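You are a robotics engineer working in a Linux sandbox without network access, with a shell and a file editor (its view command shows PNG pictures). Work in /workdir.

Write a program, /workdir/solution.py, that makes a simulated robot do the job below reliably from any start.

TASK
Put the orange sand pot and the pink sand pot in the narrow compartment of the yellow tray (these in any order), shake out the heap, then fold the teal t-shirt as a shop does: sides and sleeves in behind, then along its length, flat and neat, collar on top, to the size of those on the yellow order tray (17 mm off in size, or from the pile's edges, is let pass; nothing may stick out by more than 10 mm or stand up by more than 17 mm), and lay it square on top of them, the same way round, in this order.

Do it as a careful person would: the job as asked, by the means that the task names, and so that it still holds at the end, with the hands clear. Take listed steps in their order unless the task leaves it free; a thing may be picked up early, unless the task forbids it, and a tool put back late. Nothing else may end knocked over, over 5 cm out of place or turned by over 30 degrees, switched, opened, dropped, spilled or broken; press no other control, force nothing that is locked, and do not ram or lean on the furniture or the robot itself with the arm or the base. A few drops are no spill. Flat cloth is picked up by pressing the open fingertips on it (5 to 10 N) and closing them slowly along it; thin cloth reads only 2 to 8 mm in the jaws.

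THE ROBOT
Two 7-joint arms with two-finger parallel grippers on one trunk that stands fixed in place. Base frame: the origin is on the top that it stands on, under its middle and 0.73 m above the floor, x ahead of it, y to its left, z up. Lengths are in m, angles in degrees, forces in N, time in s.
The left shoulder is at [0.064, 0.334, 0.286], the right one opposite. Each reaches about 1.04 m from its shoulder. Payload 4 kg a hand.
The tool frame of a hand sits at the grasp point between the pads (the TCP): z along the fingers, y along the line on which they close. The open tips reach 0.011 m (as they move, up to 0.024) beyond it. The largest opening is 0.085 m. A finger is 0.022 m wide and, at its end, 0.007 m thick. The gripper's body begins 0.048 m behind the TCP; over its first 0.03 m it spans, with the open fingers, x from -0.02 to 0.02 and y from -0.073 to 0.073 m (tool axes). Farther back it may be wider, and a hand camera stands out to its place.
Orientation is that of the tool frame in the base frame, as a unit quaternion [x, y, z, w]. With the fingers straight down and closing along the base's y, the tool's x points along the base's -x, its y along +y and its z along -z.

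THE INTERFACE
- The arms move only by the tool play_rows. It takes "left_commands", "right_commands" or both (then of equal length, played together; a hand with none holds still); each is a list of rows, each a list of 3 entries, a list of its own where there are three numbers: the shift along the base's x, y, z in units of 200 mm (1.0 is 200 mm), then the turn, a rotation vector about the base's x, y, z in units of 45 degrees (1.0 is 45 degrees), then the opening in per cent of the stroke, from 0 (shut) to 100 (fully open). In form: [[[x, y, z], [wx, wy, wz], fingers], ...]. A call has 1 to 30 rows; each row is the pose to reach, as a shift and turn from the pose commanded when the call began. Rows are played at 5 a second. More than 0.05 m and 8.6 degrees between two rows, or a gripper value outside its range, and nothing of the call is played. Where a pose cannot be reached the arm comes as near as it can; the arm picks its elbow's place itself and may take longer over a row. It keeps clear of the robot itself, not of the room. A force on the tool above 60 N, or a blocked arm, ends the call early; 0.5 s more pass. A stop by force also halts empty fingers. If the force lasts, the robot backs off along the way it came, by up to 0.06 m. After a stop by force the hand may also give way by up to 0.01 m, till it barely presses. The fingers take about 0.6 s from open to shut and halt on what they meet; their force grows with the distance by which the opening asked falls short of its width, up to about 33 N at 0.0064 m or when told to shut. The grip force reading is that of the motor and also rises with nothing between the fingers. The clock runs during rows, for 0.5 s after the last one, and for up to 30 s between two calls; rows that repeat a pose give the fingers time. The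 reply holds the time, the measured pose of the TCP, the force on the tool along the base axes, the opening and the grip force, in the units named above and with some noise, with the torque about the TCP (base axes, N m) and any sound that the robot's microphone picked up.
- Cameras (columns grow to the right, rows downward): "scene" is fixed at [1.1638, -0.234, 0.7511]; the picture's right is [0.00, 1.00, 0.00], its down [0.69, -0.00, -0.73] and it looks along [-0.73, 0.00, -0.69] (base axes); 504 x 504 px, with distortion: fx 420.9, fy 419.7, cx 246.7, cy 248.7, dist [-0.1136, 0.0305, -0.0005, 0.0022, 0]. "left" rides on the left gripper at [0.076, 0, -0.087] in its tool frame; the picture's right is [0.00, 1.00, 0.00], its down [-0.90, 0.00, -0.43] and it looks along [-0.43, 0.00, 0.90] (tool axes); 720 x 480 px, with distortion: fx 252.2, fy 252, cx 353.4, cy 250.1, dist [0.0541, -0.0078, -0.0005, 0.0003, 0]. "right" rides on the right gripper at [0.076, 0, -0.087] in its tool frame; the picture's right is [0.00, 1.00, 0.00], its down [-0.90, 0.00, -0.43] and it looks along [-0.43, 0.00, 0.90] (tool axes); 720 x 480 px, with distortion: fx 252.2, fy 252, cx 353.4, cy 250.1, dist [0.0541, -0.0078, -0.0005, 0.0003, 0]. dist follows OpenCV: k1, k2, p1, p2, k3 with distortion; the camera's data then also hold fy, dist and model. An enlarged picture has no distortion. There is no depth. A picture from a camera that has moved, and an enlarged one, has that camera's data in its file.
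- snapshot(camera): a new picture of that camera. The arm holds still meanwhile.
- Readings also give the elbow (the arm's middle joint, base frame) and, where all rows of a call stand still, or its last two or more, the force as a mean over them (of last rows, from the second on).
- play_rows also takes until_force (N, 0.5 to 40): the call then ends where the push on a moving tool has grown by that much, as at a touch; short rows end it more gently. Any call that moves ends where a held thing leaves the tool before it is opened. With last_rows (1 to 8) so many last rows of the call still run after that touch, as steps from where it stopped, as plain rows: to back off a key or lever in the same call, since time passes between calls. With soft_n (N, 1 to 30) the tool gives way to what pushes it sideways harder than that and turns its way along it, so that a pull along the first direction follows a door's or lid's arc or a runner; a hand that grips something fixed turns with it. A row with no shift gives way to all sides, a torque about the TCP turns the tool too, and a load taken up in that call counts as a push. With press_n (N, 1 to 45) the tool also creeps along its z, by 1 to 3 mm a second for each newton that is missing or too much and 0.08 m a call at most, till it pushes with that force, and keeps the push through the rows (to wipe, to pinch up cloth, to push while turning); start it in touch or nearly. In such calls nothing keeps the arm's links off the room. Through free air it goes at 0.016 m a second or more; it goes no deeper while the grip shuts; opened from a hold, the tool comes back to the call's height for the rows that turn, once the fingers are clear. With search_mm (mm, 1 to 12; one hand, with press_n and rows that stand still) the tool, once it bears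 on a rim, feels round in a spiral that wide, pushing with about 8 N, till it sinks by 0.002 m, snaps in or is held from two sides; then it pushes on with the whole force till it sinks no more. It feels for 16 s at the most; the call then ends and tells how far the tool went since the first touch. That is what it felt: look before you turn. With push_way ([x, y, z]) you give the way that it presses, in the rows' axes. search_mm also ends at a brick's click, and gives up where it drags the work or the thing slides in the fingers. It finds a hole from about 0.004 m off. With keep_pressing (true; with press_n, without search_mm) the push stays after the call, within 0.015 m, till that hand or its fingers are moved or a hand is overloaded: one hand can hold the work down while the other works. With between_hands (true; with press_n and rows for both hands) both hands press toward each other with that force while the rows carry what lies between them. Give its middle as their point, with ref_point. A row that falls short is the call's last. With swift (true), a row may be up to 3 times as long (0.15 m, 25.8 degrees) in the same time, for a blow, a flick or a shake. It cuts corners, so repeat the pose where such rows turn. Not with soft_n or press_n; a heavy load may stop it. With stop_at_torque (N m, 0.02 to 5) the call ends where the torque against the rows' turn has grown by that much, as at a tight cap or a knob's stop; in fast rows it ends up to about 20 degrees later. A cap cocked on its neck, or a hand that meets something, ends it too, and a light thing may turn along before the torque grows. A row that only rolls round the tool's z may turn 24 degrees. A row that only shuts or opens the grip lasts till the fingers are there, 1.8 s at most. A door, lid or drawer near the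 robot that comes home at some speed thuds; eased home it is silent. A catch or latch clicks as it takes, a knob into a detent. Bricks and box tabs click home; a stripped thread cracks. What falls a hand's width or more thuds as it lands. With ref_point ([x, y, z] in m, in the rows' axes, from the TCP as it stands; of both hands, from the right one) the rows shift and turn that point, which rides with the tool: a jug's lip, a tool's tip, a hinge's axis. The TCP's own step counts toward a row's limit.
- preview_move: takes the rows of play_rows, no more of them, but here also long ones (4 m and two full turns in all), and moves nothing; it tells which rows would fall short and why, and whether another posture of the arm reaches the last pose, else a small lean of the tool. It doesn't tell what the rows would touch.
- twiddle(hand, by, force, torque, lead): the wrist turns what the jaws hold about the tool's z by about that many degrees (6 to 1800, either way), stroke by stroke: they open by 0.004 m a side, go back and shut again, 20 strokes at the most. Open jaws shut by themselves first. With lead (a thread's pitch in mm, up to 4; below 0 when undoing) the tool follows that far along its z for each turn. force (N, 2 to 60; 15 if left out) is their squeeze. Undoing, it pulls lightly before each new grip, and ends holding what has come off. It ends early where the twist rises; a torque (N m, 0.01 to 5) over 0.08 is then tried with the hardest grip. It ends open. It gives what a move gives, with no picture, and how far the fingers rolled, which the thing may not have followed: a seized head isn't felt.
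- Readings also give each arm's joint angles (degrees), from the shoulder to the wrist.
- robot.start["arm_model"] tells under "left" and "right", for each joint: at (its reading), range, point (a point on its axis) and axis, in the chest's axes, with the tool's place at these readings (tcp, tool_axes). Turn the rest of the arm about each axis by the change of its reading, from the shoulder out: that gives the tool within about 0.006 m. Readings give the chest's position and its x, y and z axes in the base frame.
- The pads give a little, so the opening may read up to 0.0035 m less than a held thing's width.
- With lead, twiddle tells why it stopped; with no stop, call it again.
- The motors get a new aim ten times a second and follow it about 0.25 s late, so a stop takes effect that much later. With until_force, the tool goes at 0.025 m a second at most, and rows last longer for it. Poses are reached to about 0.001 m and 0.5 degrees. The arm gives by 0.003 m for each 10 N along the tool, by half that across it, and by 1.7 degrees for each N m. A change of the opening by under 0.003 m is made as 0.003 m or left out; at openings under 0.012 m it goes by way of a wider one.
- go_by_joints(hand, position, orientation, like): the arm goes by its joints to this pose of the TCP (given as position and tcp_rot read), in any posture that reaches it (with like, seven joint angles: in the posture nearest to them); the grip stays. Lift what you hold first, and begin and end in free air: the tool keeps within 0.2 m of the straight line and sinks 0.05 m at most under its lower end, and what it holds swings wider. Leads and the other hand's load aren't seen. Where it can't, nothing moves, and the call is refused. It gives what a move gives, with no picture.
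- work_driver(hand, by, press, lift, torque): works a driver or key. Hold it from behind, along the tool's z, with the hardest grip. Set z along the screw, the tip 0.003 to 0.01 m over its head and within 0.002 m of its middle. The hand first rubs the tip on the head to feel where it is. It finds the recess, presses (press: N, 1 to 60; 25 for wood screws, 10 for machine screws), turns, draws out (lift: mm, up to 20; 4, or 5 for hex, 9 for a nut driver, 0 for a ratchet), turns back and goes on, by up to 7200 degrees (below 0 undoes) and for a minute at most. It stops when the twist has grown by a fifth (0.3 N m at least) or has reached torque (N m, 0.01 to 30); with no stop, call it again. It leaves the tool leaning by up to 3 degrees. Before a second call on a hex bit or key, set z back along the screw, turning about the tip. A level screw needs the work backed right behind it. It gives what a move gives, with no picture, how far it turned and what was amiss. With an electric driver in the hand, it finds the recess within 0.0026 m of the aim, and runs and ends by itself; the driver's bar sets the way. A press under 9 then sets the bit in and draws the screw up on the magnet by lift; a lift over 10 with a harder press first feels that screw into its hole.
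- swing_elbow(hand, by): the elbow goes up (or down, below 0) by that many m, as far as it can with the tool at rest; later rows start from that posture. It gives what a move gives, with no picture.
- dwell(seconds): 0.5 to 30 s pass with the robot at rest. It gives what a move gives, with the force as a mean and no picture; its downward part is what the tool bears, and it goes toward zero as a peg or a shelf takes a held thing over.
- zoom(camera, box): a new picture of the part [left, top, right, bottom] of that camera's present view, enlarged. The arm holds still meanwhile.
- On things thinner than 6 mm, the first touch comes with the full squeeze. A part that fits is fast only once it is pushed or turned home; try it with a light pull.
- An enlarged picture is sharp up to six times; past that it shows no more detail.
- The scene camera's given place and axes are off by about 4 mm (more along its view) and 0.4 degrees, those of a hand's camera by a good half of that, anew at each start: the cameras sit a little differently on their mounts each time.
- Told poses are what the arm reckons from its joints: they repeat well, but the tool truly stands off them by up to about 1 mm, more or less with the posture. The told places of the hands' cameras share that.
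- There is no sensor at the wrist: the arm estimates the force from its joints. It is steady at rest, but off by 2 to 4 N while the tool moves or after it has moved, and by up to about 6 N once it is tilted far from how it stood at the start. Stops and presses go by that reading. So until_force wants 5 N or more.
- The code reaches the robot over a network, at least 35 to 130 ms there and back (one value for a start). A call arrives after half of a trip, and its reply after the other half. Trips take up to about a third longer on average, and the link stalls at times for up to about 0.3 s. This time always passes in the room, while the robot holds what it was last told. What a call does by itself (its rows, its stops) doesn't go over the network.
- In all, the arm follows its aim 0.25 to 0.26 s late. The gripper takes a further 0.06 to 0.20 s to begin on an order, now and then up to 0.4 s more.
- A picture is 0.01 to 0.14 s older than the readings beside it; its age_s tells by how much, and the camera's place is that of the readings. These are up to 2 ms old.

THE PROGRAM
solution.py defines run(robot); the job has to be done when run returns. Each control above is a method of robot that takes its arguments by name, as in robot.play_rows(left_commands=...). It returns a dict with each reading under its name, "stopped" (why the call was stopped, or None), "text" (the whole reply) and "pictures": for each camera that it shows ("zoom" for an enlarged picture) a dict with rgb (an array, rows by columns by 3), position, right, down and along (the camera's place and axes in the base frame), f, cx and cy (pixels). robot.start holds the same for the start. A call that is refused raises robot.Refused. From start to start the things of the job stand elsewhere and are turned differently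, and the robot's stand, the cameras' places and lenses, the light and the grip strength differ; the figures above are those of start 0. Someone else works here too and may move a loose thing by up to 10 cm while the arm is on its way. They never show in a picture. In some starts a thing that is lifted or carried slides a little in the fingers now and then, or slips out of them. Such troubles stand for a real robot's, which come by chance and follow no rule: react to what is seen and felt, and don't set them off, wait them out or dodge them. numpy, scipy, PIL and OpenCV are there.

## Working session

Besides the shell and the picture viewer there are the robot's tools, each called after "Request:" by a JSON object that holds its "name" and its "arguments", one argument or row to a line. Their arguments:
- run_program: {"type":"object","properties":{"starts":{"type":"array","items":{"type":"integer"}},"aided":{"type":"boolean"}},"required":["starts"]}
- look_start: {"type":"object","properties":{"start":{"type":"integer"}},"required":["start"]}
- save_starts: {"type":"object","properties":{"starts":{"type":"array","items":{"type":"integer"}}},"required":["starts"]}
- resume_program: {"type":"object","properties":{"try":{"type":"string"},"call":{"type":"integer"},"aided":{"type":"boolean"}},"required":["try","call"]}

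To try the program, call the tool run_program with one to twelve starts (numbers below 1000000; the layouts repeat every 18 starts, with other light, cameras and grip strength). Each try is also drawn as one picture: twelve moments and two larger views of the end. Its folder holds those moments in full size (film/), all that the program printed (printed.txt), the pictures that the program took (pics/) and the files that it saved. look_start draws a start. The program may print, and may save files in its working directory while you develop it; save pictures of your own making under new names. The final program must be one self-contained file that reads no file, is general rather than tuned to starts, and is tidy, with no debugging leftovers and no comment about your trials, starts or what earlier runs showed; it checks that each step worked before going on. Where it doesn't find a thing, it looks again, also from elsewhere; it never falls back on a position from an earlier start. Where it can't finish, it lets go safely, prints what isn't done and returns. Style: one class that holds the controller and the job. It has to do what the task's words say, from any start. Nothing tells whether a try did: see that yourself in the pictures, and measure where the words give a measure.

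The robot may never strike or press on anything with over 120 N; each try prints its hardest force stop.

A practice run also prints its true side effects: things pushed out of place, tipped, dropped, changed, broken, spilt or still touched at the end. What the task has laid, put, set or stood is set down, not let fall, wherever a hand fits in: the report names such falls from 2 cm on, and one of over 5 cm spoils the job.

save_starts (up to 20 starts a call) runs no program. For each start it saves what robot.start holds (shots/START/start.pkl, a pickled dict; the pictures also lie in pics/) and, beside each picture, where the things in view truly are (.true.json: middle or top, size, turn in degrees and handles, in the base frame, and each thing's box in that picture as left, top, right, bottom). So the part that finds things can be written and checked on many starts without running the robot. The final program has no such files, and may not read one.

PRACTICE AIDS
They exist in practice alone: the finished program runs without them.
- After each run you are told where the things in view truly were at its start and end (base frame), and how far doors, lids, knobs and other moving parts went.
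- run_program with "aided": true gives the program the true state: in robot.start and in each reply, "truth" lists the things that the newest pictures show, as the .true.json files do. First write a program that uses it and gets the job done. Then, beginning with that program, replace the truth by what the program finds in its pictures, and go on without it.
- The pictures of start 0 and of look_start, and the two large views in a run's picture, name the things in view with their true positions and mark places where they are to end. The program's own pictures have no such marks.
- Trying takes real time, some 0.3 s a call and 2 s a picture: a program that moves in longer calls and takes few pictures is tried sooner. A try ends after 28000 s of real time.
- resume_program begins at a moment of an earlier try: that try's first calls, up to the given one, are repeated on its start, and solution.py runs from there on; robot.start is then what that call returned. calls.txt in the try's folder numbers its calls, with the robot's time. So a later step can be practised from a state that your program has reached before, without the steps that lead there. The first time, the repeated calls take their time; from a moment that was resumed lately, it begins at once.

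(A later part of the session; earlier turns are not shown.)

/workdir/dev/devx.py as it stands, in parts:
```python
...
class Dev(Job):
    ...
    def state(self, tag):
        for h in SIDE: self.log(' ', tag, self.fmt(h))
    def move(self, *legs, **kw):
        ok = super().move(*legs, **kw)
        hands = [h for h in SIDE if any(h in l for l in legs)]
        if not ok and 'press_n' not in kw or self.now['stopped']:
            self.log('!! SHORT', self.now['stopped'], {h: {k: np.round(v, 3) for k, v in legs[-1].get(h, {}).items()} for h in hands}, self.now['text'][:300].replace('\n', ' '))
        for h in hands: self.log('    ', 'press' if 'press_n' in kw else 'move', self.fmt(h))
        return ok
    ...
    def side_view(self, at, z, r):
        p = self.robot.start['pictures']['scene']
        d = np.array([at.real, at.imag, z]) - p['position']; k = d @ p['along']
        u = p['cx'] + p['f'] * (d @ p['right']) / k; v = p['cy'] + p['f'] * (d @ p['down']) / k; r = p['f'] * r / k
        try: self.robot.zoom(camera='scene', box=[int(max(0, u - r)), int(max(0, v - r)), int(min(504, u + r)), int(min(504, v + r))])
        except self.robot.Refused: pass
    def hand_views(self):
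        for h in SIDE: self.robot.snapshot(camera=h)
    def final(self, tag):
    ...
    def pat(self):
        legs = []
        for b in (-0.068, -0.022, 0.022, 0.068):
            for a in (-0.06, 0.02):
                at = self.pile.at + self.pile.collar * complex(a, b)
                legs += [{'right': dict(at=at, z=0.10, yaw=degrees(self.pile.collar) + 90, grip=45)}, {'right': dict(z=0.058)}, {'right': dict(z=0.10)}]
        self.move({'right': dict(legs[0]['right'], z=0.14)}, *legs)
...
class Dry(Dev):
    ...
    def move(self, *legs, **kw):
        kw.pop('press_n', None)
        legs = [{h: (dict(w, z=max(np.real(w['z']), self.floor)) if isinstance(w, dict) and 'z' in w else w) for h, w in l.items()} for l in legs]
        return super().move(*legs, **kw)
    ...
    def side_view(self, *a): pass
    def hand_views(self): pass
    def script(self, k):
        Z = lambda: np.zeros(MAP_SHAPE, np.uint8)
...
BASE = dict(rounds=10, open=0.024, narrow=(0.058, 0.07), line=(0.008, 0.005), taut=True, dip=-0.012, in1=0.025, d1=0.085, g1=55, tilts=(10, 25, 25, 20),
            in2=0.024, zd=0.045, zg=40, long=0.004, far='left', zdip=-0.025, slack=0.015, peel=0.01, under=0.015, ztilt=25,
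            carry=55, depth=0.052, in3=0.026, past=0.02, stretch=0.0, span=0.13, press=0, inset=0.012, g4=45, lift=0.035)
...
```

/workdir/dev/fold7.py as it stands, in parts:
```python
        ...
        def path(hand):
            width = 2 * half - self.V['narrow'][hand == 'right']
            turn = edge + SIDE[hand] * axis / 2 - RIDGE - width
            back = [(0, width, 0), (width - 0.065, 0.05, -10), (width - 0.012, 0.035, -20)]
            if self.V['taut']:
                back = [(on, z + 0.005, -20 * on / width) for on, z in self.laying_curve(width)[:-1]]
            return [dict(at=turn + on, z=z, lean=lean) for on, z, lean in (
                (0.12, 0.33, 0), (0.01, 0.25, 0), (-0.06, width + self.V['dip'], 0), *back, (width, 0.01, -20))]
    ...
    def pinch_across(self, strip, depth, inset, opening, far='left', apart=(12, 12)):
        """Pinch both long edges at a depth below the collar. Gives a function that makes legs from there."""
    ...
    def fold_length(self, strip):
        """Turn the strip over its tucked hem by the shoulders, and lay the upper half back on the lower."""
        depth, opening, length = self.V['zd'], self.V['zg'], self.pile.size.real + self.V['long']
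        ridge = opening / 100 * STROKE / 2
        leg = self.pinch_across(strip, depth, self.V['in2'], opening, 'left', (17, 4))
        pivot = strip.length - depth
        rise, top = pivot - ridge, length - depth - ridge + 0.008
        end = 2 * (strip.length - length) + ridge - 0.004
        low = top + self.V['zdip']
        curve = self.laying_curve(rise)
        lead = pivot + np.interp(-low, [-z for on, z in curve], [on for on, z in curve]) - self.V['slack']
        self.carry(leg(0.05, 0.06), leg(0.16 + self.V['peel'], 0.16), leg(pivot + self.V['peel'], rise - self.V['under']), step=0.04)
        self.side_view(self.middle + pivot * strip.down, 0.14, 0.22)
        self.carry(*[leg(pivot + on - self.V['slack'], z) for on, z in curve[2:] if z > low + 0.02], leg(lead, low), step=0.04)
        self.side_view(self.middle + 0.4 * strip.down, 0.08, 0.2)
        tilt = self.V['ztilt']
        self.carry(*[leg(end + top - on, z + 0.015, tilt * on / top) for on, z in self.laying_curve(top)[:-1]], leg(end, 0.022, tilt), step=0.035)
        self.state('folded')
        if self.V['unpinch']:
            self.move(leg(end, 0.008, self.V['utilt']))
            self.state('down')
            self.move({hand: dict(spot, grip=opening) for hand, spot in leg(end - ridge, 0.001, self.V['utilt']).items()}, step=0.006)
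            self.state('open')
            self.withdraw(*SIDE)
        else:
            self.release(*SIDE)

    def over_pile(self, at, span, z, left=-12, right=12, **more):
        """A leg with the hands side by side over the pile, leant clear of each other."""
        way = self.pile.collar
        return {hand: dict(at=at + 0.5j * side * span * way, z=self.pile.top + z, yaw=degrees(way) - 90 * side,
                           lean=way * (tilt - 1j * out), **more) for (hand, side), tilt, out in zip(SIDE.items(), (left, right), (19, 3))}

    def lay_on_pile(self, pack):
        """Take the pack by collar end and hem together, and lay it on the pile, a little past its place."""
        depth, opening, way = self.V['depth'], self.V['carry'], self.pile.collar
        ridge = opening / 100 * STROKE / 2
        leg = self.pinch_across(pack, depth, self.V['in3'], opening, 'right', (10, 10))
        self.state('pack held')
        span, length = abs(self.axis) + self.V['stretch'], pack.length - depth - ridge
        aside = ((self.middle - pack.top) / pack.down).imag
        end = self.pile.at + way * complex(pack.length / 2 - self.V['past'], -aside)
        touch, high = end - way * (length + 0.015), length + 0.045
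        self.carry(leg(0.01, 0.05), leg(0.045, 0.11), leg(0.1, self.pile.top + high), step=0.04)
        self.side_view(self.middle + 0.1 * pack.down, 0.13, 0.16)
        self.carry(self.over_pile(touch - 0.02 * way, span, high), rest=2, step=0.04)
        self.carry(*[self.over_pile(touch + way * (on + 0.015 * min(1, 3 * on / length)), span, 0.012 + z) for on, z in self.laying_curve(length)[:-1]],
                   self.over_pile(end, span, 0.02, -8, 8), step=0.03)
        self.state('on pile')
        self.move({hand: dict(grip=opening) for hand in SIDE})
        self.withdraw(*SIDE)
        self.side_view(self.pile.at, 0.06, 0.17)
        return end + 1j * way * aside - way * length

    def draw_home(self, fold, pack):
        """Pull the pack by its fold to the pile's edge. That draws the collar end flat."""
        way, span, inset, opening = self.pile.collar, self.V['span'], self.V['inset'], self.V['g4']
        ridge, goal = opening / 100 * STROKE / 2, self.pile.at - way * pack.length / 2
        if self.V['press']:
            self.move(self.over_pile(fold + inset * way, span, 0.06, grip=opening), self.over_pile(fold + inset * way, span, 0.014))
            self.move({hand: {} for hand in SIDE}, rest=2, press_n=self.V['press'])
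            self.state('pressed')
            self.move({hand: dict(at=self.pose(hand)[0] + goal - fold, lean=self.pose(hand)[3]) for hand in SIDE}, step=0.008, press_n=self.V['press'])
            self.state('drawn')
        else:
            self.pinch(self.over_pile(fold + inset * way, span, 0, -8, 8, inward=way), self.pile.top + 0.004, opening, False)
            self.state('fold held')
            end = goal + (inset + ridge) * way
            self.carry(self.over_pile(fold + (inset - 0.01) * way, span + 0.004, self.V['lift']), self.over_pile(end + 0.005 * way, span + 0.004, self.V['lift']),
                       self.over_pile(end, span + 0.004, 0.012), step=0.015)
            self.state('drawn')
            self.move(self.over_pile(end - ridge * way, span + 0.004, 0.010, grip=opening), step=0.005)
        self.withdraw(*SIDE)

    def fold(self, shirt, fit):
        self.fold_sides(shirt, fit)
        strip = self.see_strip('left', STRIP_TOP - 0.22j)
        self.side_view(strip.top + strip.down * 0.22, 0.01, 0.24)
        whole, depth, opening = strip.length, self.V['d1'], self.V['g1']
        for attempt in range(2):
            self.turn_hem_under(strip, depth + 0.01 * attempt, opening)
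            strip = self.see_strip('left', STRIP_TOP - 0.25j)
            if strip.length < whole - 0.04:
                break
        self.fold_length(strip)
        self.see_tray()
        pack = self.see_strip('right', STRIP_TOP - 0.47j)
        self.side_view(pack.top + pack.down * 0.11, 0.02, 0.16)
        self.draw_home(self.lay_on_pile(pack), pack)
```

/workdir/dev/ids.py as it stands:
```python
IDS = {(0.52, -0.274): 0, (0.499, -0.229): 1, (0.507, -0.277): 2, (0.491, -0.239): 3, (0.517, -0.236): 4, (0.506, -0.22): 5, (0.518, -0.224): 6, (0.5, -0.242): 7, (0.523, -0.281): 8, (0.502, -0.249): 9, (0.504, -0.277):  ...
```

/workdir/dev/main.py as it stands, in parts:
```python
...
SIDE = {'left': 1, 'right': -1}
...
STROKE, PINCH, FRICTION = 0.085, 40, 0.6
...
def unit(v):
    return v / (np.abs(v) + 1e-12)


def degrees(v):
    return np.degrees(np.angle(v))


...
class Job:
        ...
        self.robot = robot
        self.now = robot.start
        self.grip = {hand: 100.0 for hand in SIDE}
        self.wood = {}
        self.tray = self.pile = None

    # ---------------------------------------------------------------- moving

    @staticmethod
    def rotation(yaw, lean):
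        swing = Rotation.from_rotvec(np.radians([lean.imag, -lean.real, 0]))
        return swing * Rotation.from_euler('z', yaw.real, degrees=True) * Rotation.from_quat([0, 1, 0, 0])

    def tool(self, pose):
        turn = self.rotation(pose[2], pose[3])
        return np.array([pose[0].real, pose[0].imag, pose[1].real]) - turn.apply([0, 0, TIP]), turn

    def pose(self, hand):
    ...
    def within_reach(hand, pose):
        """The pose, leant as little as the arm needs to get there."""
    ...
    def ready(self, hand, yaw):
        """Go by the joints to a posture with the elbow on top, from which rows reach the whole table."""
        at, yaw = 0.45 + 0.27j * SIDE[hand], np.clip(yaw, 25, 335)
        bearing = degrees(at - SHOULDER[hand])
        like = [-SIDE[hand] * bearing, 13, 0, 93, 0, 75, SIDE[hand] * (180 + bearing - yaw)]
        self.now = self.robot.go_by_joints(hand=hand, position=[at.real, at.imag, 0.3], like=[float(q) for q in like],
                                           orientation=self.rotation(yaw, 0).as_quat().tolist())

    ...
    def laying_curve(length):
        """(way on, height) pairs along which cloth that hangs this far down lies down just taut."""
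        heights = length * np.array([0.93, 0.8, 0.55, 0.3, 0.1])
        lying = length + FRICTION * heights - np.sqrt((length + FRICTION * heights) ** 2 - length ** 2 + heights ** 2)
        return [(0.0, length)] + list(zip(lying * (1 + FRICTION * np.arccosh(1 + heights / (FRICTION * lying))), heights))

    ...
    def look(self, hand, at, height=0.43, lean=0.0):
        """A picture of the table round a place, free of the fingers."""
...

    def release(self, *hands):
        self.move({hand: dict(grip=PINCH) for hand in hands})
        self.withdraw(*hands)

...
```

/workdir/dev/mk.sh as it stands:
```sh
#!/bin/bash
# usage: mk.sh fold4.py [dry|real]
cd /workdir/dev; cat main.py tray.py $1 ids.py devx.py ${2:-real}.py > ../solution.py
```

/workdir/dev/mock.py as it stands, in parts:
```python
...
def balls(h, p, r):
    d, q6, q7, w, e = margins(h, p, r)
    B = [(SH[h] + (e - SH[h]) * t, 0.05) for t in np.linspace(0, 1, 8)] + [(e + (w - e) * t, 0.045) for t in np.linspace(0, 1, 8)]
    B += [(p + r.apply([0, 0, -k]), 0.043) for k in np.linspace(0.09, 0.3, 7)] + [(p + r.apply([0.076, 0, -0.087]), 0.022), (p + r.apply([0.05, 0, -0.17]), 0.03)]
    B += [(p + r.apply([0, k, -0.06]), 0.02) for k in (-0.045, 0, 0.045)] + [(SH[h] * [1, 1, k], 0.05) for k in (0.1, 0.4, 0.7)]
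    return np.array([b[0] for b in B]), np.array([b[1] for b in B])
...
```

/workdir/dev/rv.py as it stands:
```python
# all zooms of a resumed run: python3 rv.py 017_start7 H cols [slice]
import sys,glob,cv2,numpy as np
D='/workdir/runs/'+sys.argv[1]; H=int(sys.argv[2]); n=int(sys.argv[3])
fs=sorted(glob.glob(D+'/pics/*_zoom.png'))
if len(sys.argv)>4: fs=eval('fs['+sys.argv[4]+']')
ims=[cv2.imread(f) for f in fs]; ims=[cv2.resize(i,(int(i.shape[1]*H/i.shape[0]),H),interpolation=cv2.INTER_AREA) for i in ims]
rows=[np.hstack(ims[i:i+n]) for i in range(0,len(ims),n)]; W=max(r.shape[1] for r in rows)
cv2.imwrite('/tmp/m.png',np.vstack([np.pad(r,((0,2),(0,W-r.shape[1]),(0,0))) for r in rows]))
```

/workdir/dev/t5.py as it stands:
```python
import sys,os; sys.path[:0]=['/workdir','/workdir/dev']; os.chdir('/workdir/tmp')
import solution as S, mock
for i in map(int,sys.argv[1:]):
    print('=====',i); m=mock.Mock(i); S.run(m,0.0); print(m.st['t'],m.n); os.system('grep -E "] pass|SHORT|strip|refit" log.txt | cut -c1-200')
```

```bash
cd /workdir/dev; python3 rv.py 018_start7 330 4 -4:; grep "strip\|SHORT\|folded\|down\|open \|truth" ../runs/018_start7/log.txt | cut -c1-200
```

```text
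[254.8 3s] truth {'own_corners': [[0.322, -0.016, 0.015], [0.423, -0.026, 0.002], [0.335, 0.168, 0.005], [0.446, 0.179, 0.001]], 'neck': [0.411, 0.263, 0.002], 'lies_open': 0.39, 'top_z': 0.036} 0.011
[254.8 3s] strip (0.39+0.273j) -89.5 len 0.361 widths [0.168, 0.166, 0.168, 0.168, 0.168, 0.17, 0.172, 0.17, 0.168, 0.166]
[279.7 149s]   folded l (0.440,-0.089,0.0226) yaw 180 lean (-11,23) gap 0.0064 F [-3.1, -0.7, 0.0] q [52, 73, 5, 32, 1, 100, -50] el [0.31, 0.02, 0.41]
[279.7 149s]   folded r (0.350,-0.089,0.0232) yaw 361 lean (4,30) gap 0.0064 F [-0.6, -1.0, -0.8] q [-14, 45, -41, 137, -1, -6, 168] el [0.34, -0.41, 0.58]
[281.1 171s]   down l (0.440,-0.089,0.0121) yaw 180 lean (-17,5) gap 0.0064 F [-2.7, 1.0, 8.2] q [42, 63, -2, 54, -6, 78, -42] el [0.34, 0.08, 0.47]
[281.1 171s]   down r (0.350,-0.089,0.0121) yaw 361 lean (4,6) gap 0.0064 F [3.0, 1.2, 7.9] q [33, 34, -6, 127, 6, 13, 137] el [0.26, -0.21, 0.64]
[282.8 193s]   open l (0.439,-0.064,0.0017) yaw 180 lean (-17,4) gap 0.0612 F [-1.6, -3.1, 6.7] q [40, 61, -2, 61, -6, 73, -39] el [0.35, 0.1, 0.49]
[282.8 193s]   open r (0.348,-0.062,0.0000) yaw 361 lean (4,4) gap 0.062 F [-0.3, -3.8, 7.9] q [40, 36, -4, 123, 6, 15, 133] el [0.26, -0.18, 0.62]
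[284.1 203s] !! SHORT stopped in row 3 (right hand): the held thing left the tool; the commanded pose is now the measured one {'left': {'at': np.complex128(0.466-0.07j), 'z': np.complex128(0.092+0j), 
[293.0 216s] truth {'own_corners': [[0.298, -0.016, 0.002], [0.413, -0.036, 0.003], [0.334, -0.088, 0.016], [0.44, -0.091, 0.009]], 'neck': [0.418, -0.022, 0.004], 'lies_open': 0.25, 'top_z': 0.043} 0
[293.0 216s] strip (0.393-0.006j) -93.8 len 0.208 widths [0.193, 0.187, 0.191, 0.193, 0.189]
```

View /tmp/m.png

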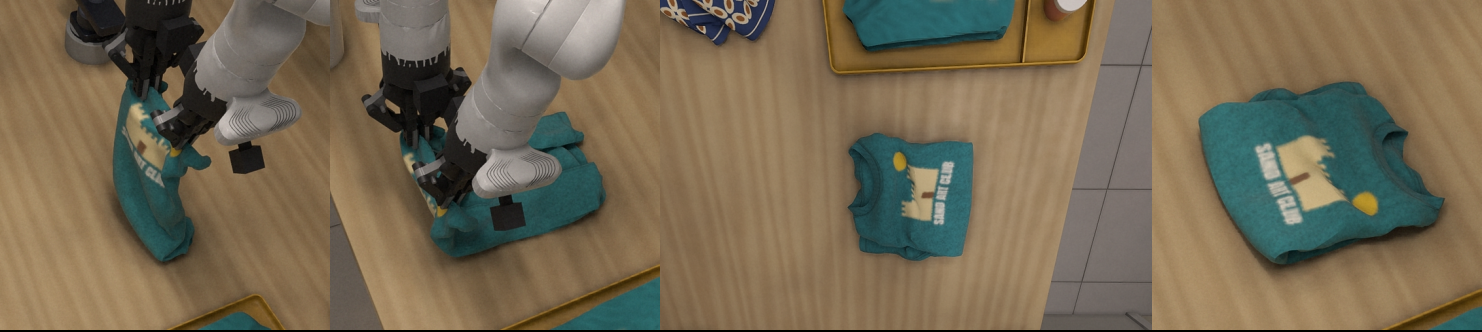

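```bash
cd /workdir/dev; cat > cl.py <<'E'
import sys; sys.path[:0]=['/workdir','/workdir/dev']
import numpy as np, mock, solution as S
J=S.Job.__new__(S.Job)
def clear(pl,pr):
    pl=J.within_reach('left',pl); pr=J.within_reach('right',pr)
    (a,ra),(b,rb)=[mock.balls(h,*J.tool(p)) for h,p in (('left',pl),('right',pr))]
    return (np.linalg.norm(a[:,None]-b,axis=-1)-ra[:,None]-rb).min(),pl[3],pr[3]
piles=[(0.685-0.124j,3),(0.772-0.102j,0),(0.744-0.134j,4),(0.77-0.115j,-13),(0.723-0.126j,-6)]
for name,(on,z) in dict(end=(0.055,0.07),touch=(-0.13,0.23)).items():
  print(name)
  for L,R in [(19-8j,3+8j),(19-12j,3+12j),(22,25j),(28+10j,30j),(32+15j,5+35j),(35+20j,5+40j),(38+25j,5+45j),(30+10j,-5+25j)]:
    out=[]
    for at,t in piles:
        way=1j*np.exp(1j*np.radians(t)); ac=-1j*way; m=at+way*on
        c,l,r=clear(np.array([m-0.055*ac,z,t,L*ac,0]),np.array([m+0.055*ac,z,180+t,R*ac,0]))
        out.append(f'{c*1e3:4.0f} L{(l/ac).real:3.0f},{(l/ac).imag:3.0f} R{(r/ac).real:3.0f},{(r/ac).imag:3.0f}')
    print(f'{str(L):9} {str(R):9}',' | '.join(out))
E
python3 cl.py
```

```text
end
(19-8j)   (3+8j)      59 L 19, -8 R  3,  8 |   35 L 19, -8 R 16, 13 |   45 L 19, -8 R 11, 10 |   42 L 19, -8 R 14, 15 |   52 L 19, -8 R  7, 10
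(19-12j)  (3+12j)     63 L 19,-12 R  3, 12 |   44 L 19,-12 R 15, 17 |   51 L 19,-12 R 10, 14 |   50 L 19,-12 R 12, 18 |   58 L 19,-12 R  6, 13
22        25j         74 L 22,  0 R  0, 25 |   56 L 22,  0 R 12, 30 |   61 L 22,  0 R  8, 27 |   65 L 22,  0 R  7, 29 |   72 L 22,  0 R  1, 26
(28+10j)  30j         65 L 28, 10 R  0, 30 |   63 L 28, 10 R 11, 34 |   45 L 28, 10 R  7, 32 |   74 L 28, 10 R  5, 33 |   82 L 28, 10 R -0, 30
(32+15j)  (5+35j)     74 L 32, 15 R  5, 35 |   61 L 32, 15 R 11, 37 |   38 L 32, 15 R  7, 36 |   79 L 32, 15 R  5, 35 |   79 L 32, 15 R  5, 35
(35+20j)  (5+40j)     78 L 35, 20 R  5, 40 |   55 L 35, 20 R 11, 42 |   33 L 35, 20 R  7, 41 |   83 L 35, 20 R  5, 40 |   83 L 35, 20 R  5, 40
(38+25j)  (5+45j)     76 L 38, 25 R  5, 45 |   52 L 38, 25 R 11, 47 |   29 L 38, 25 R  7, 46 |   87 L 38, 25 R  5, 45 |   87 L 38, 25 R  5, 45
(30+10j)  (-5+25j)    51 L 30, 10 R -3, 26 |   64 L 30, 10 R 12, 31 |   39 L 30, 10 R  8, 28 |   75 L 30, 10 R  6, 32 |   83 L 30, 10 R  1, 28
touch
(19-8j)   (3+8j)      40 L 25,-15 R  5,  8 |   56 L 30,-18 R 18, 10 |   63 L 31,-21 R 15,  8 |   63 L 28,-13 R 11, 11 |   67 L 26,-14 R  7,  9
(19-12j)  (3+12j)     66 L 23,-17 R  5, 12 |   58 L 28,-20 R 17, 14 |   63 L 29,-23 R 15, 12 |   67 L 26,-16 R  9, 14 |   69 L 24,-16 R  6, 13
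22        25j         68 L 31,-10 R  4, 25 |   72 L 36,-12 R 16, 27 |   76 L 37,-16 R 15, 25 |   85 L 32, -6 R  6, 27 |   88 L 31, -7 R  4, 26
(28+10j)  30j         40 L 40, -4 R  4, 30 |   80 L 44, -4 R 16, 32 |   69 L 46,-10 R 16, 30 |   90 L 38,  4 R  4, 31 |   60 L 39,  1 R  3, 31
(32+15j)  (5+35j)     26 L 45, -0 R  5, 35 |   68 L 49, -0 R 16, 37 |   58 L 52, -6 R 16, 35 |   77 L 42,  9 R  5, 35 |   53 L 44,  5 R  5, 35
(35+20j)  (5+40j)     21 L 50,  2 R  5, 40 |   63 L 54,  3 R 16, 42 |   49 L 57, -4 R 16, 40 |   70 L 46, 14 R  5, 40 |   43 L 49,  9 R  5, 40
(38+25j)  (5+45j)     11 L 55,  5 R  5, 45 |   54 L 59,  7 R 16, 47 |   49 L 62, -1 R 17, 45 |   62 L 50, 18 R  5, 45 |   38 L 53, 13 R  5, 45
(30+10j)  (-5+25j)    26 L 42, -3 R  4, 26 |   67 L 45, -3 R 16, 28 |   53 L 47, -9 R 15, 26 |   79 L 39,  5 R  5, 28 |   47 L 40,  2 R  4, 27
```

```bash
cd /workdir/dev; python3 - <<'E'
s=open('fold7.py').read()
a=s.index("        tilt = self.V['ztilt']"); b=s.index('    def draw_home')
new='''        tilt = self.V['ztilt']
        self.carry(*[leg(end + top - on, z + 0.015, tilt * on / top) for on, z in self.laying_curve(top)[:-1]], leg(end, self.V['zend'], tilt), step=0.035)
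        self.state('folded')
        if self.V['unpinch']:
            self.move(leg(end, 0.012, 5))
            self.move({hand: dict(spot, grip=opening + 10) for hand, spot in leg(end - ridge - 0.004, 0.001, 5).items()}, step=0.006)
            self.withdraw(*SIDE)
        else:
            self.release(*SIDE, opening=opening)

    def over_pile(self, at, span, z, left=19 - 12j, right=3 + 12j, **more):
        """A leg with the hands side by side over the pile, leant clear of each other."""
        way = self.pile.collar
        return {hand: dict(at=at + 0.5j * side * span * way, z=self.pile.top + z, yaw=degrees(way) - 90 * side,
                           lean=-1j * way * lean, **more) for (hand, side), lean in zip(SIDE.items(), (left, right))}

    def lay_on_pile(self, pack):
        """Take the pack by collar end and hem together, and lay it on the pile, a little past its place."""
        depth, opening, way = self.V['depth'], self.V['carry'], self.pile.collar
        ridge, whole = opening / 100 * STROKE / 2, self.pile.size.real + 0.004
        leg = self.pinch_across(pack, depth, self.V['in3'], opening, 'right', (10, 10))
        self.state('pack held')
        span, length = abs(self.axis) + self.V['stretch'], whole - depth - ridge
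        aside = ((self.middle - pack.top) / pack.down).imag
        end = self.pile.at + way * complex(whole / 2 - depth - ridge + self.V['past'], -aside)
        touch, high = end - way * (length + 0.015), length + 0.045
        self.carry(leg(0.01, 0.05), leg(0.045, 0.11), leg(0.1, self.pile.top + high), step=0.04)
        self.side_view(self.middle + 0.1 * pack.down, 0.13, 0.16)
        self.carry(self.over_pile(touch - 0.02 * way, span, high), rest=2, step=0.04)
        left, right = self.V['tilt']
        self.carry(*[self.over_pile(touch + way * (on + 0.015 * min(1, 3 * on / length)), span, 0.012 + z,
                                    19 - 12j + (left - 19 + 12j) * on / length, 3 + 12j + (right - 3 - 12j) * on / length) for on, z in self.laying_curve(length)[:-1]],
                   self.over_pile(end, span, self.V['pend'], left, right), step=0.03)
        self.state('on pile')
        if self.V['punpinch']:
            self.move(self.over_pile(end, span, 0.008, 19 - 4j, 3 + 10j))
            self.move(self.over_pile(end + (ridge + 0.004) * way, span, -0.002, 19 - 4j, 3 + 10j, grip=opening + 10), step=0.006)
            self.state('opened')
            self.withdraw(*SIDE)
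        else:
            self.release(*SIDE, opening=opening)
        return end + 1j * way * aside - way * length

'''
s=s[:a]+new+s[b:]
s=s.replace("goal = opening / 100 * STROKE / 2, self.pile.at - way * pack.length / 2","goal = opening / 100 * STROKE / 2, self.pile.at - way * (self.pile.size.real + 0.004) / 2")
s=s.replace("span, 0, -8, 8, inward=way)","span, 0, 19 - 8j, 3 + 8j, inward=way)")
s=s.replace("        self.draw_home(self.lay_on_pile(pack), pack)\n","        fold = self.lay_on_pile(pack)\n        self.final('first')\n        self.ready('right', 180)\n        self.draw_home(fold, pack)\n")
open('fold7.py','w').write(s)
m=open('main.py').read()
a=m.index('    def release('); b=m.index('    @staticmethod\n    def tip_spot')
m=m[:a]+'''    def release(self, *hands, opening=PINCH):
        self.move({hand: dict(grip=opening) for hand in hands})
        self.withdraw(*hands)

    def withdraw(self, *hands):
        poses = {hand: self.pose(hand) for hand in hands}
        clear = {hand: dict(at=p[0] - 0.09 * unit(p[3]) * np.sin(np.radians(abs(p[3]))), z=p[1] + 0.09, lean=p[3])
                 for hand, p in poses.items()}
        for attempt in range(3):
            if self.move(clear):
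                break

'''+m[b:]
open('main.py','w').write(m)
d=open('devx.py').read()
a=d.index('BASE = ')
d=d[:a]+'''BASE = dict(rounds=10, open=0.024, narrow=(0.064, 0.076), line=(0.005, 0.0), taut=True, dip=-0.012, in1=0.025, d1=0.085, g1=55, tilts=(10, 25, 25, 20),
            in2=0.04, zd=0.068, zg=70, long=0.010, zdip=-0.025, slack=0.015, peel=0.01, under=0.015, ztilt=30, zend=0.03, unpinch=False,
            carry=55, depth=0.052, in3=0.04, past=0.012, stretch=0.0, span=0.12, press=0, inset=0.012, g4=45, lift=0.035,
            tilt=(28 + 10j, 30j), pend=0.025, punpinch=False)
ORDER = [0, 1, 4, 5, 6, 11, 14, 16, 2, 3, 7, 8]
def variant(me):
    i = ORDER.index(me) if me in ORDER else me % 12
    V = dict(BASE)
    V['zd'], V['zg'], V['in2'] = [(0.068, 70, 0.04), (0.062, 52, 0.042), (0.078, 58, 0.034)][i % 3]
    V['unpinch'] = i % 2 == 1
    V['depth'], V['carry'], V['in3'] = [(0.045, 45, 0.04), (0.052, 55, 0.045)][i // 2 % 2]
    V['pend'], V['punpinch'] = [(0.022, False), (0.022, True), (0.038, False)][i // 4]
    return V
'''
d=d.replace("for b in (-0.068, -0.022, 0.022, 0.068):\n            for a in (-0.06, 0.02):","for b in (-0.066, -0.022, 0.022, 0.066):\n            for a in (-0.075, -0.02, 0.025, 0.07):").replace("yaw=degrees(self.pile.collar) + 90, grip=45)}, {'right': dict(z=0.058)}, {'right': dict(z=0.10)}]","yaw=degrees(self.pile.collar) + 90, grip=28)}, {'right': dict(z=0.056)}, {'right': dict(z=0.10)}]")
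d=d.replace("    def hand_views(self): pass","    def hand_views(self): pass\n    def final(self, tag): self.look('right', self.pile.at + 0.03j, 0.30, 12)")
open('devx.py','w').write(d)
E
./mk.sh fold7.py dry; python3 t5.py 0 1 4 5 6 11 14 7 | grep -v "'wall'\|] strip\|] pass\|q7right" | cut -c1-200; ./mk.sh fold7.py
```

```text
===== 0
  !! 104 ['lay_on_pile', 'carry'] {'arms': (0.014, (15, 10), array([ 0.32, -0.15,  0.37]), array([ 0.47, -0.15,  0.37]))}
  !! 105 ['lay_on_pile', 'carry'] {'arms': (0.02, (15, 11), array([ 0.35, -0.16,  0.37]), array([ 0.5 , -0.17,  0.37]))}
  !! 109 ['final', 'look'] {'q7left': (array([0.4  , 0.34 , 0.224]), 170)}
done
181.8 120
===== 1
  !! 105 ['lay_on_pile', 'carry'] {'arms': (0.014, (15, 10), array([ 0.32, -0.15,  0.37]), array([ 0.47, -0.15,  0.37]))}
  !! 106 ['lay_on_pile', 'carry'] {'arms': (0.019, (15, 11), array([ 0.35, -0.16,  0.37]), array([ 0.5 , -0.17,  0.37]))}
  !! 110 ['final', 'look'] {'q7left': (array([0.4  , 0.34 , 0.224]), 170)}
done
182.60000000000005 121
===== 4
  !! 104 ['lay_on_pile', 'carry'] {'arms': (0.012, (15, 11), array([ 0.32, -0.16,  0.36]), array([ 0.46, -0.16,  0.36]))}
  !! 105 ['lay_on_pile', 'carry'] {'arms': (0.016, (15, 11), array([ 0.35, -0.17,  0.36]), array([ 0.5 , -0.17,  0.36]))}
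  !! 109 ['final', 'look'] {'q7left': (array([0.4  , 0.34 , 0.224]), 170)}
done
181.20000000000002 120
===== 5
  !! 105 ['lay_on_pile', 'carry'] {'arms': (0.012, (15, 11), array([ 0.32, -0.16,  0.36]), array([ 0.46, -0.16,  0.36]))}
  !! 106 ['lay_on_pile', 'carry'] {'arms': (0.016, (15, 11), array([ 0.35, -0.17,  0.36]), array([ 0.49, -0.17,  0.36]))}
  !! 110 ['final', 'look'] {'q7left': (array([0.4  , 0.34 , 0.224]), 170)}
done
182.80000000000007 121
===== 6
  !! 104 ['lay_on_pile', 'carry'] {'arms': (0.014, (15, 10), array([ 0.32, -0.15,  0.37]), array([ 0.47, -0.15,  0.37]))}
  !! 105 ['lay_on_pile', 'carry'] {'arms': (0.019, (15, 11), array([ 0.35, -0.16,  0.37]), array([ 0.5 , -0.17,  0.37]))}
  !! 110 ['final', 'look'] {'q7left': (array([0.4  , 0.34 , 0.224]), 170)}
done
184.19999999999996 121
===== 11
  !! 105 ['lay_on_pile', 'carry'] {'arms': (0.014, (15, 10), array([ 0.32, -0.15,  0.37]), array([ 0.47, -0.15,  0.37]))}
  !! 106 ['lay_on_pile', 'carry'] {'arms': (0.019, (15, 11), array([ 0.35, -0.16,  0.37]), array([ 0.5 , -0.17,  0.37]))}
  !! 111 ['final', 'look'] {'q7left': (array([0.4  , 0.34 , 0.224]), 170)}
done
184.20000000000002 122
===== 14
  !! 104 ['lay_on_pile', 'carry'] {'arms': (0.012, (15, 11), array([ 0.32, -0.16,  0.36]), array([ 0.46, -0.16,  0.36]))}
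  !! 105 ['lay_on_pile', 'carry'] {'arms': (0.016, (15, 11), array([ 0.35, -0.17,  0.36]), array([ 0.49, -0.17,  0.36]))}
  !! 110 ['final', 'look'] {'q7left': (array([0.4  , 0.34 , 0.224]), 170)}
done
183.39999999999998 121
===== 7
  !! 104 ['lay_on_pile', 'carry'] {'arms': (0.012, (15, 11), array([ 0.32, -0.16,  0.36]), array([ 0.46, -0.16,  0.36]))}
  !! 105 ['lay_on_pile', 'carry'] {'arms': (0.016, (15, 11), array([ 0.35, -0.17,  0.36]), array([ 0.5 , -0.18,  0.36]))}
  !! 109 ['final', 'look'] {'q7left': (array([0.4  , 0.34 , 0.224]), 170)}
  !! 113 ['pinch', 'pinch'] {'arms': (0.023, (15, 10), array([ 0.59, -0.2 ,  0.27]), array([ 0.74, -0.23,  0.27]))}
done
180.20000000000005 120
```

```bash
cd /workdir/dev; sed -i "s/'right', (10, 10))/'right', (14, 13))/" fold7.py; ./mk.sh fold7.py dry; python3 t5.py 4 | grep -v "'wall'\|] strip\|] pass\|q7right" | cut -c1-200; ./mk.sh fold7.py
```

```text
===== 4
  !! 104 ['lay_on_pile', 'carry'] {'arms': (0.024, (15, 10), array([ 0.31, -0.16,  0.36]), array([ 0.47, -0.16,  0.36]))}
  !! 109 ['final', 'look'] {'q7left': (array([0.4  , 0.34 , 0.224]), 170)}
done
181.20000000000002 120
```

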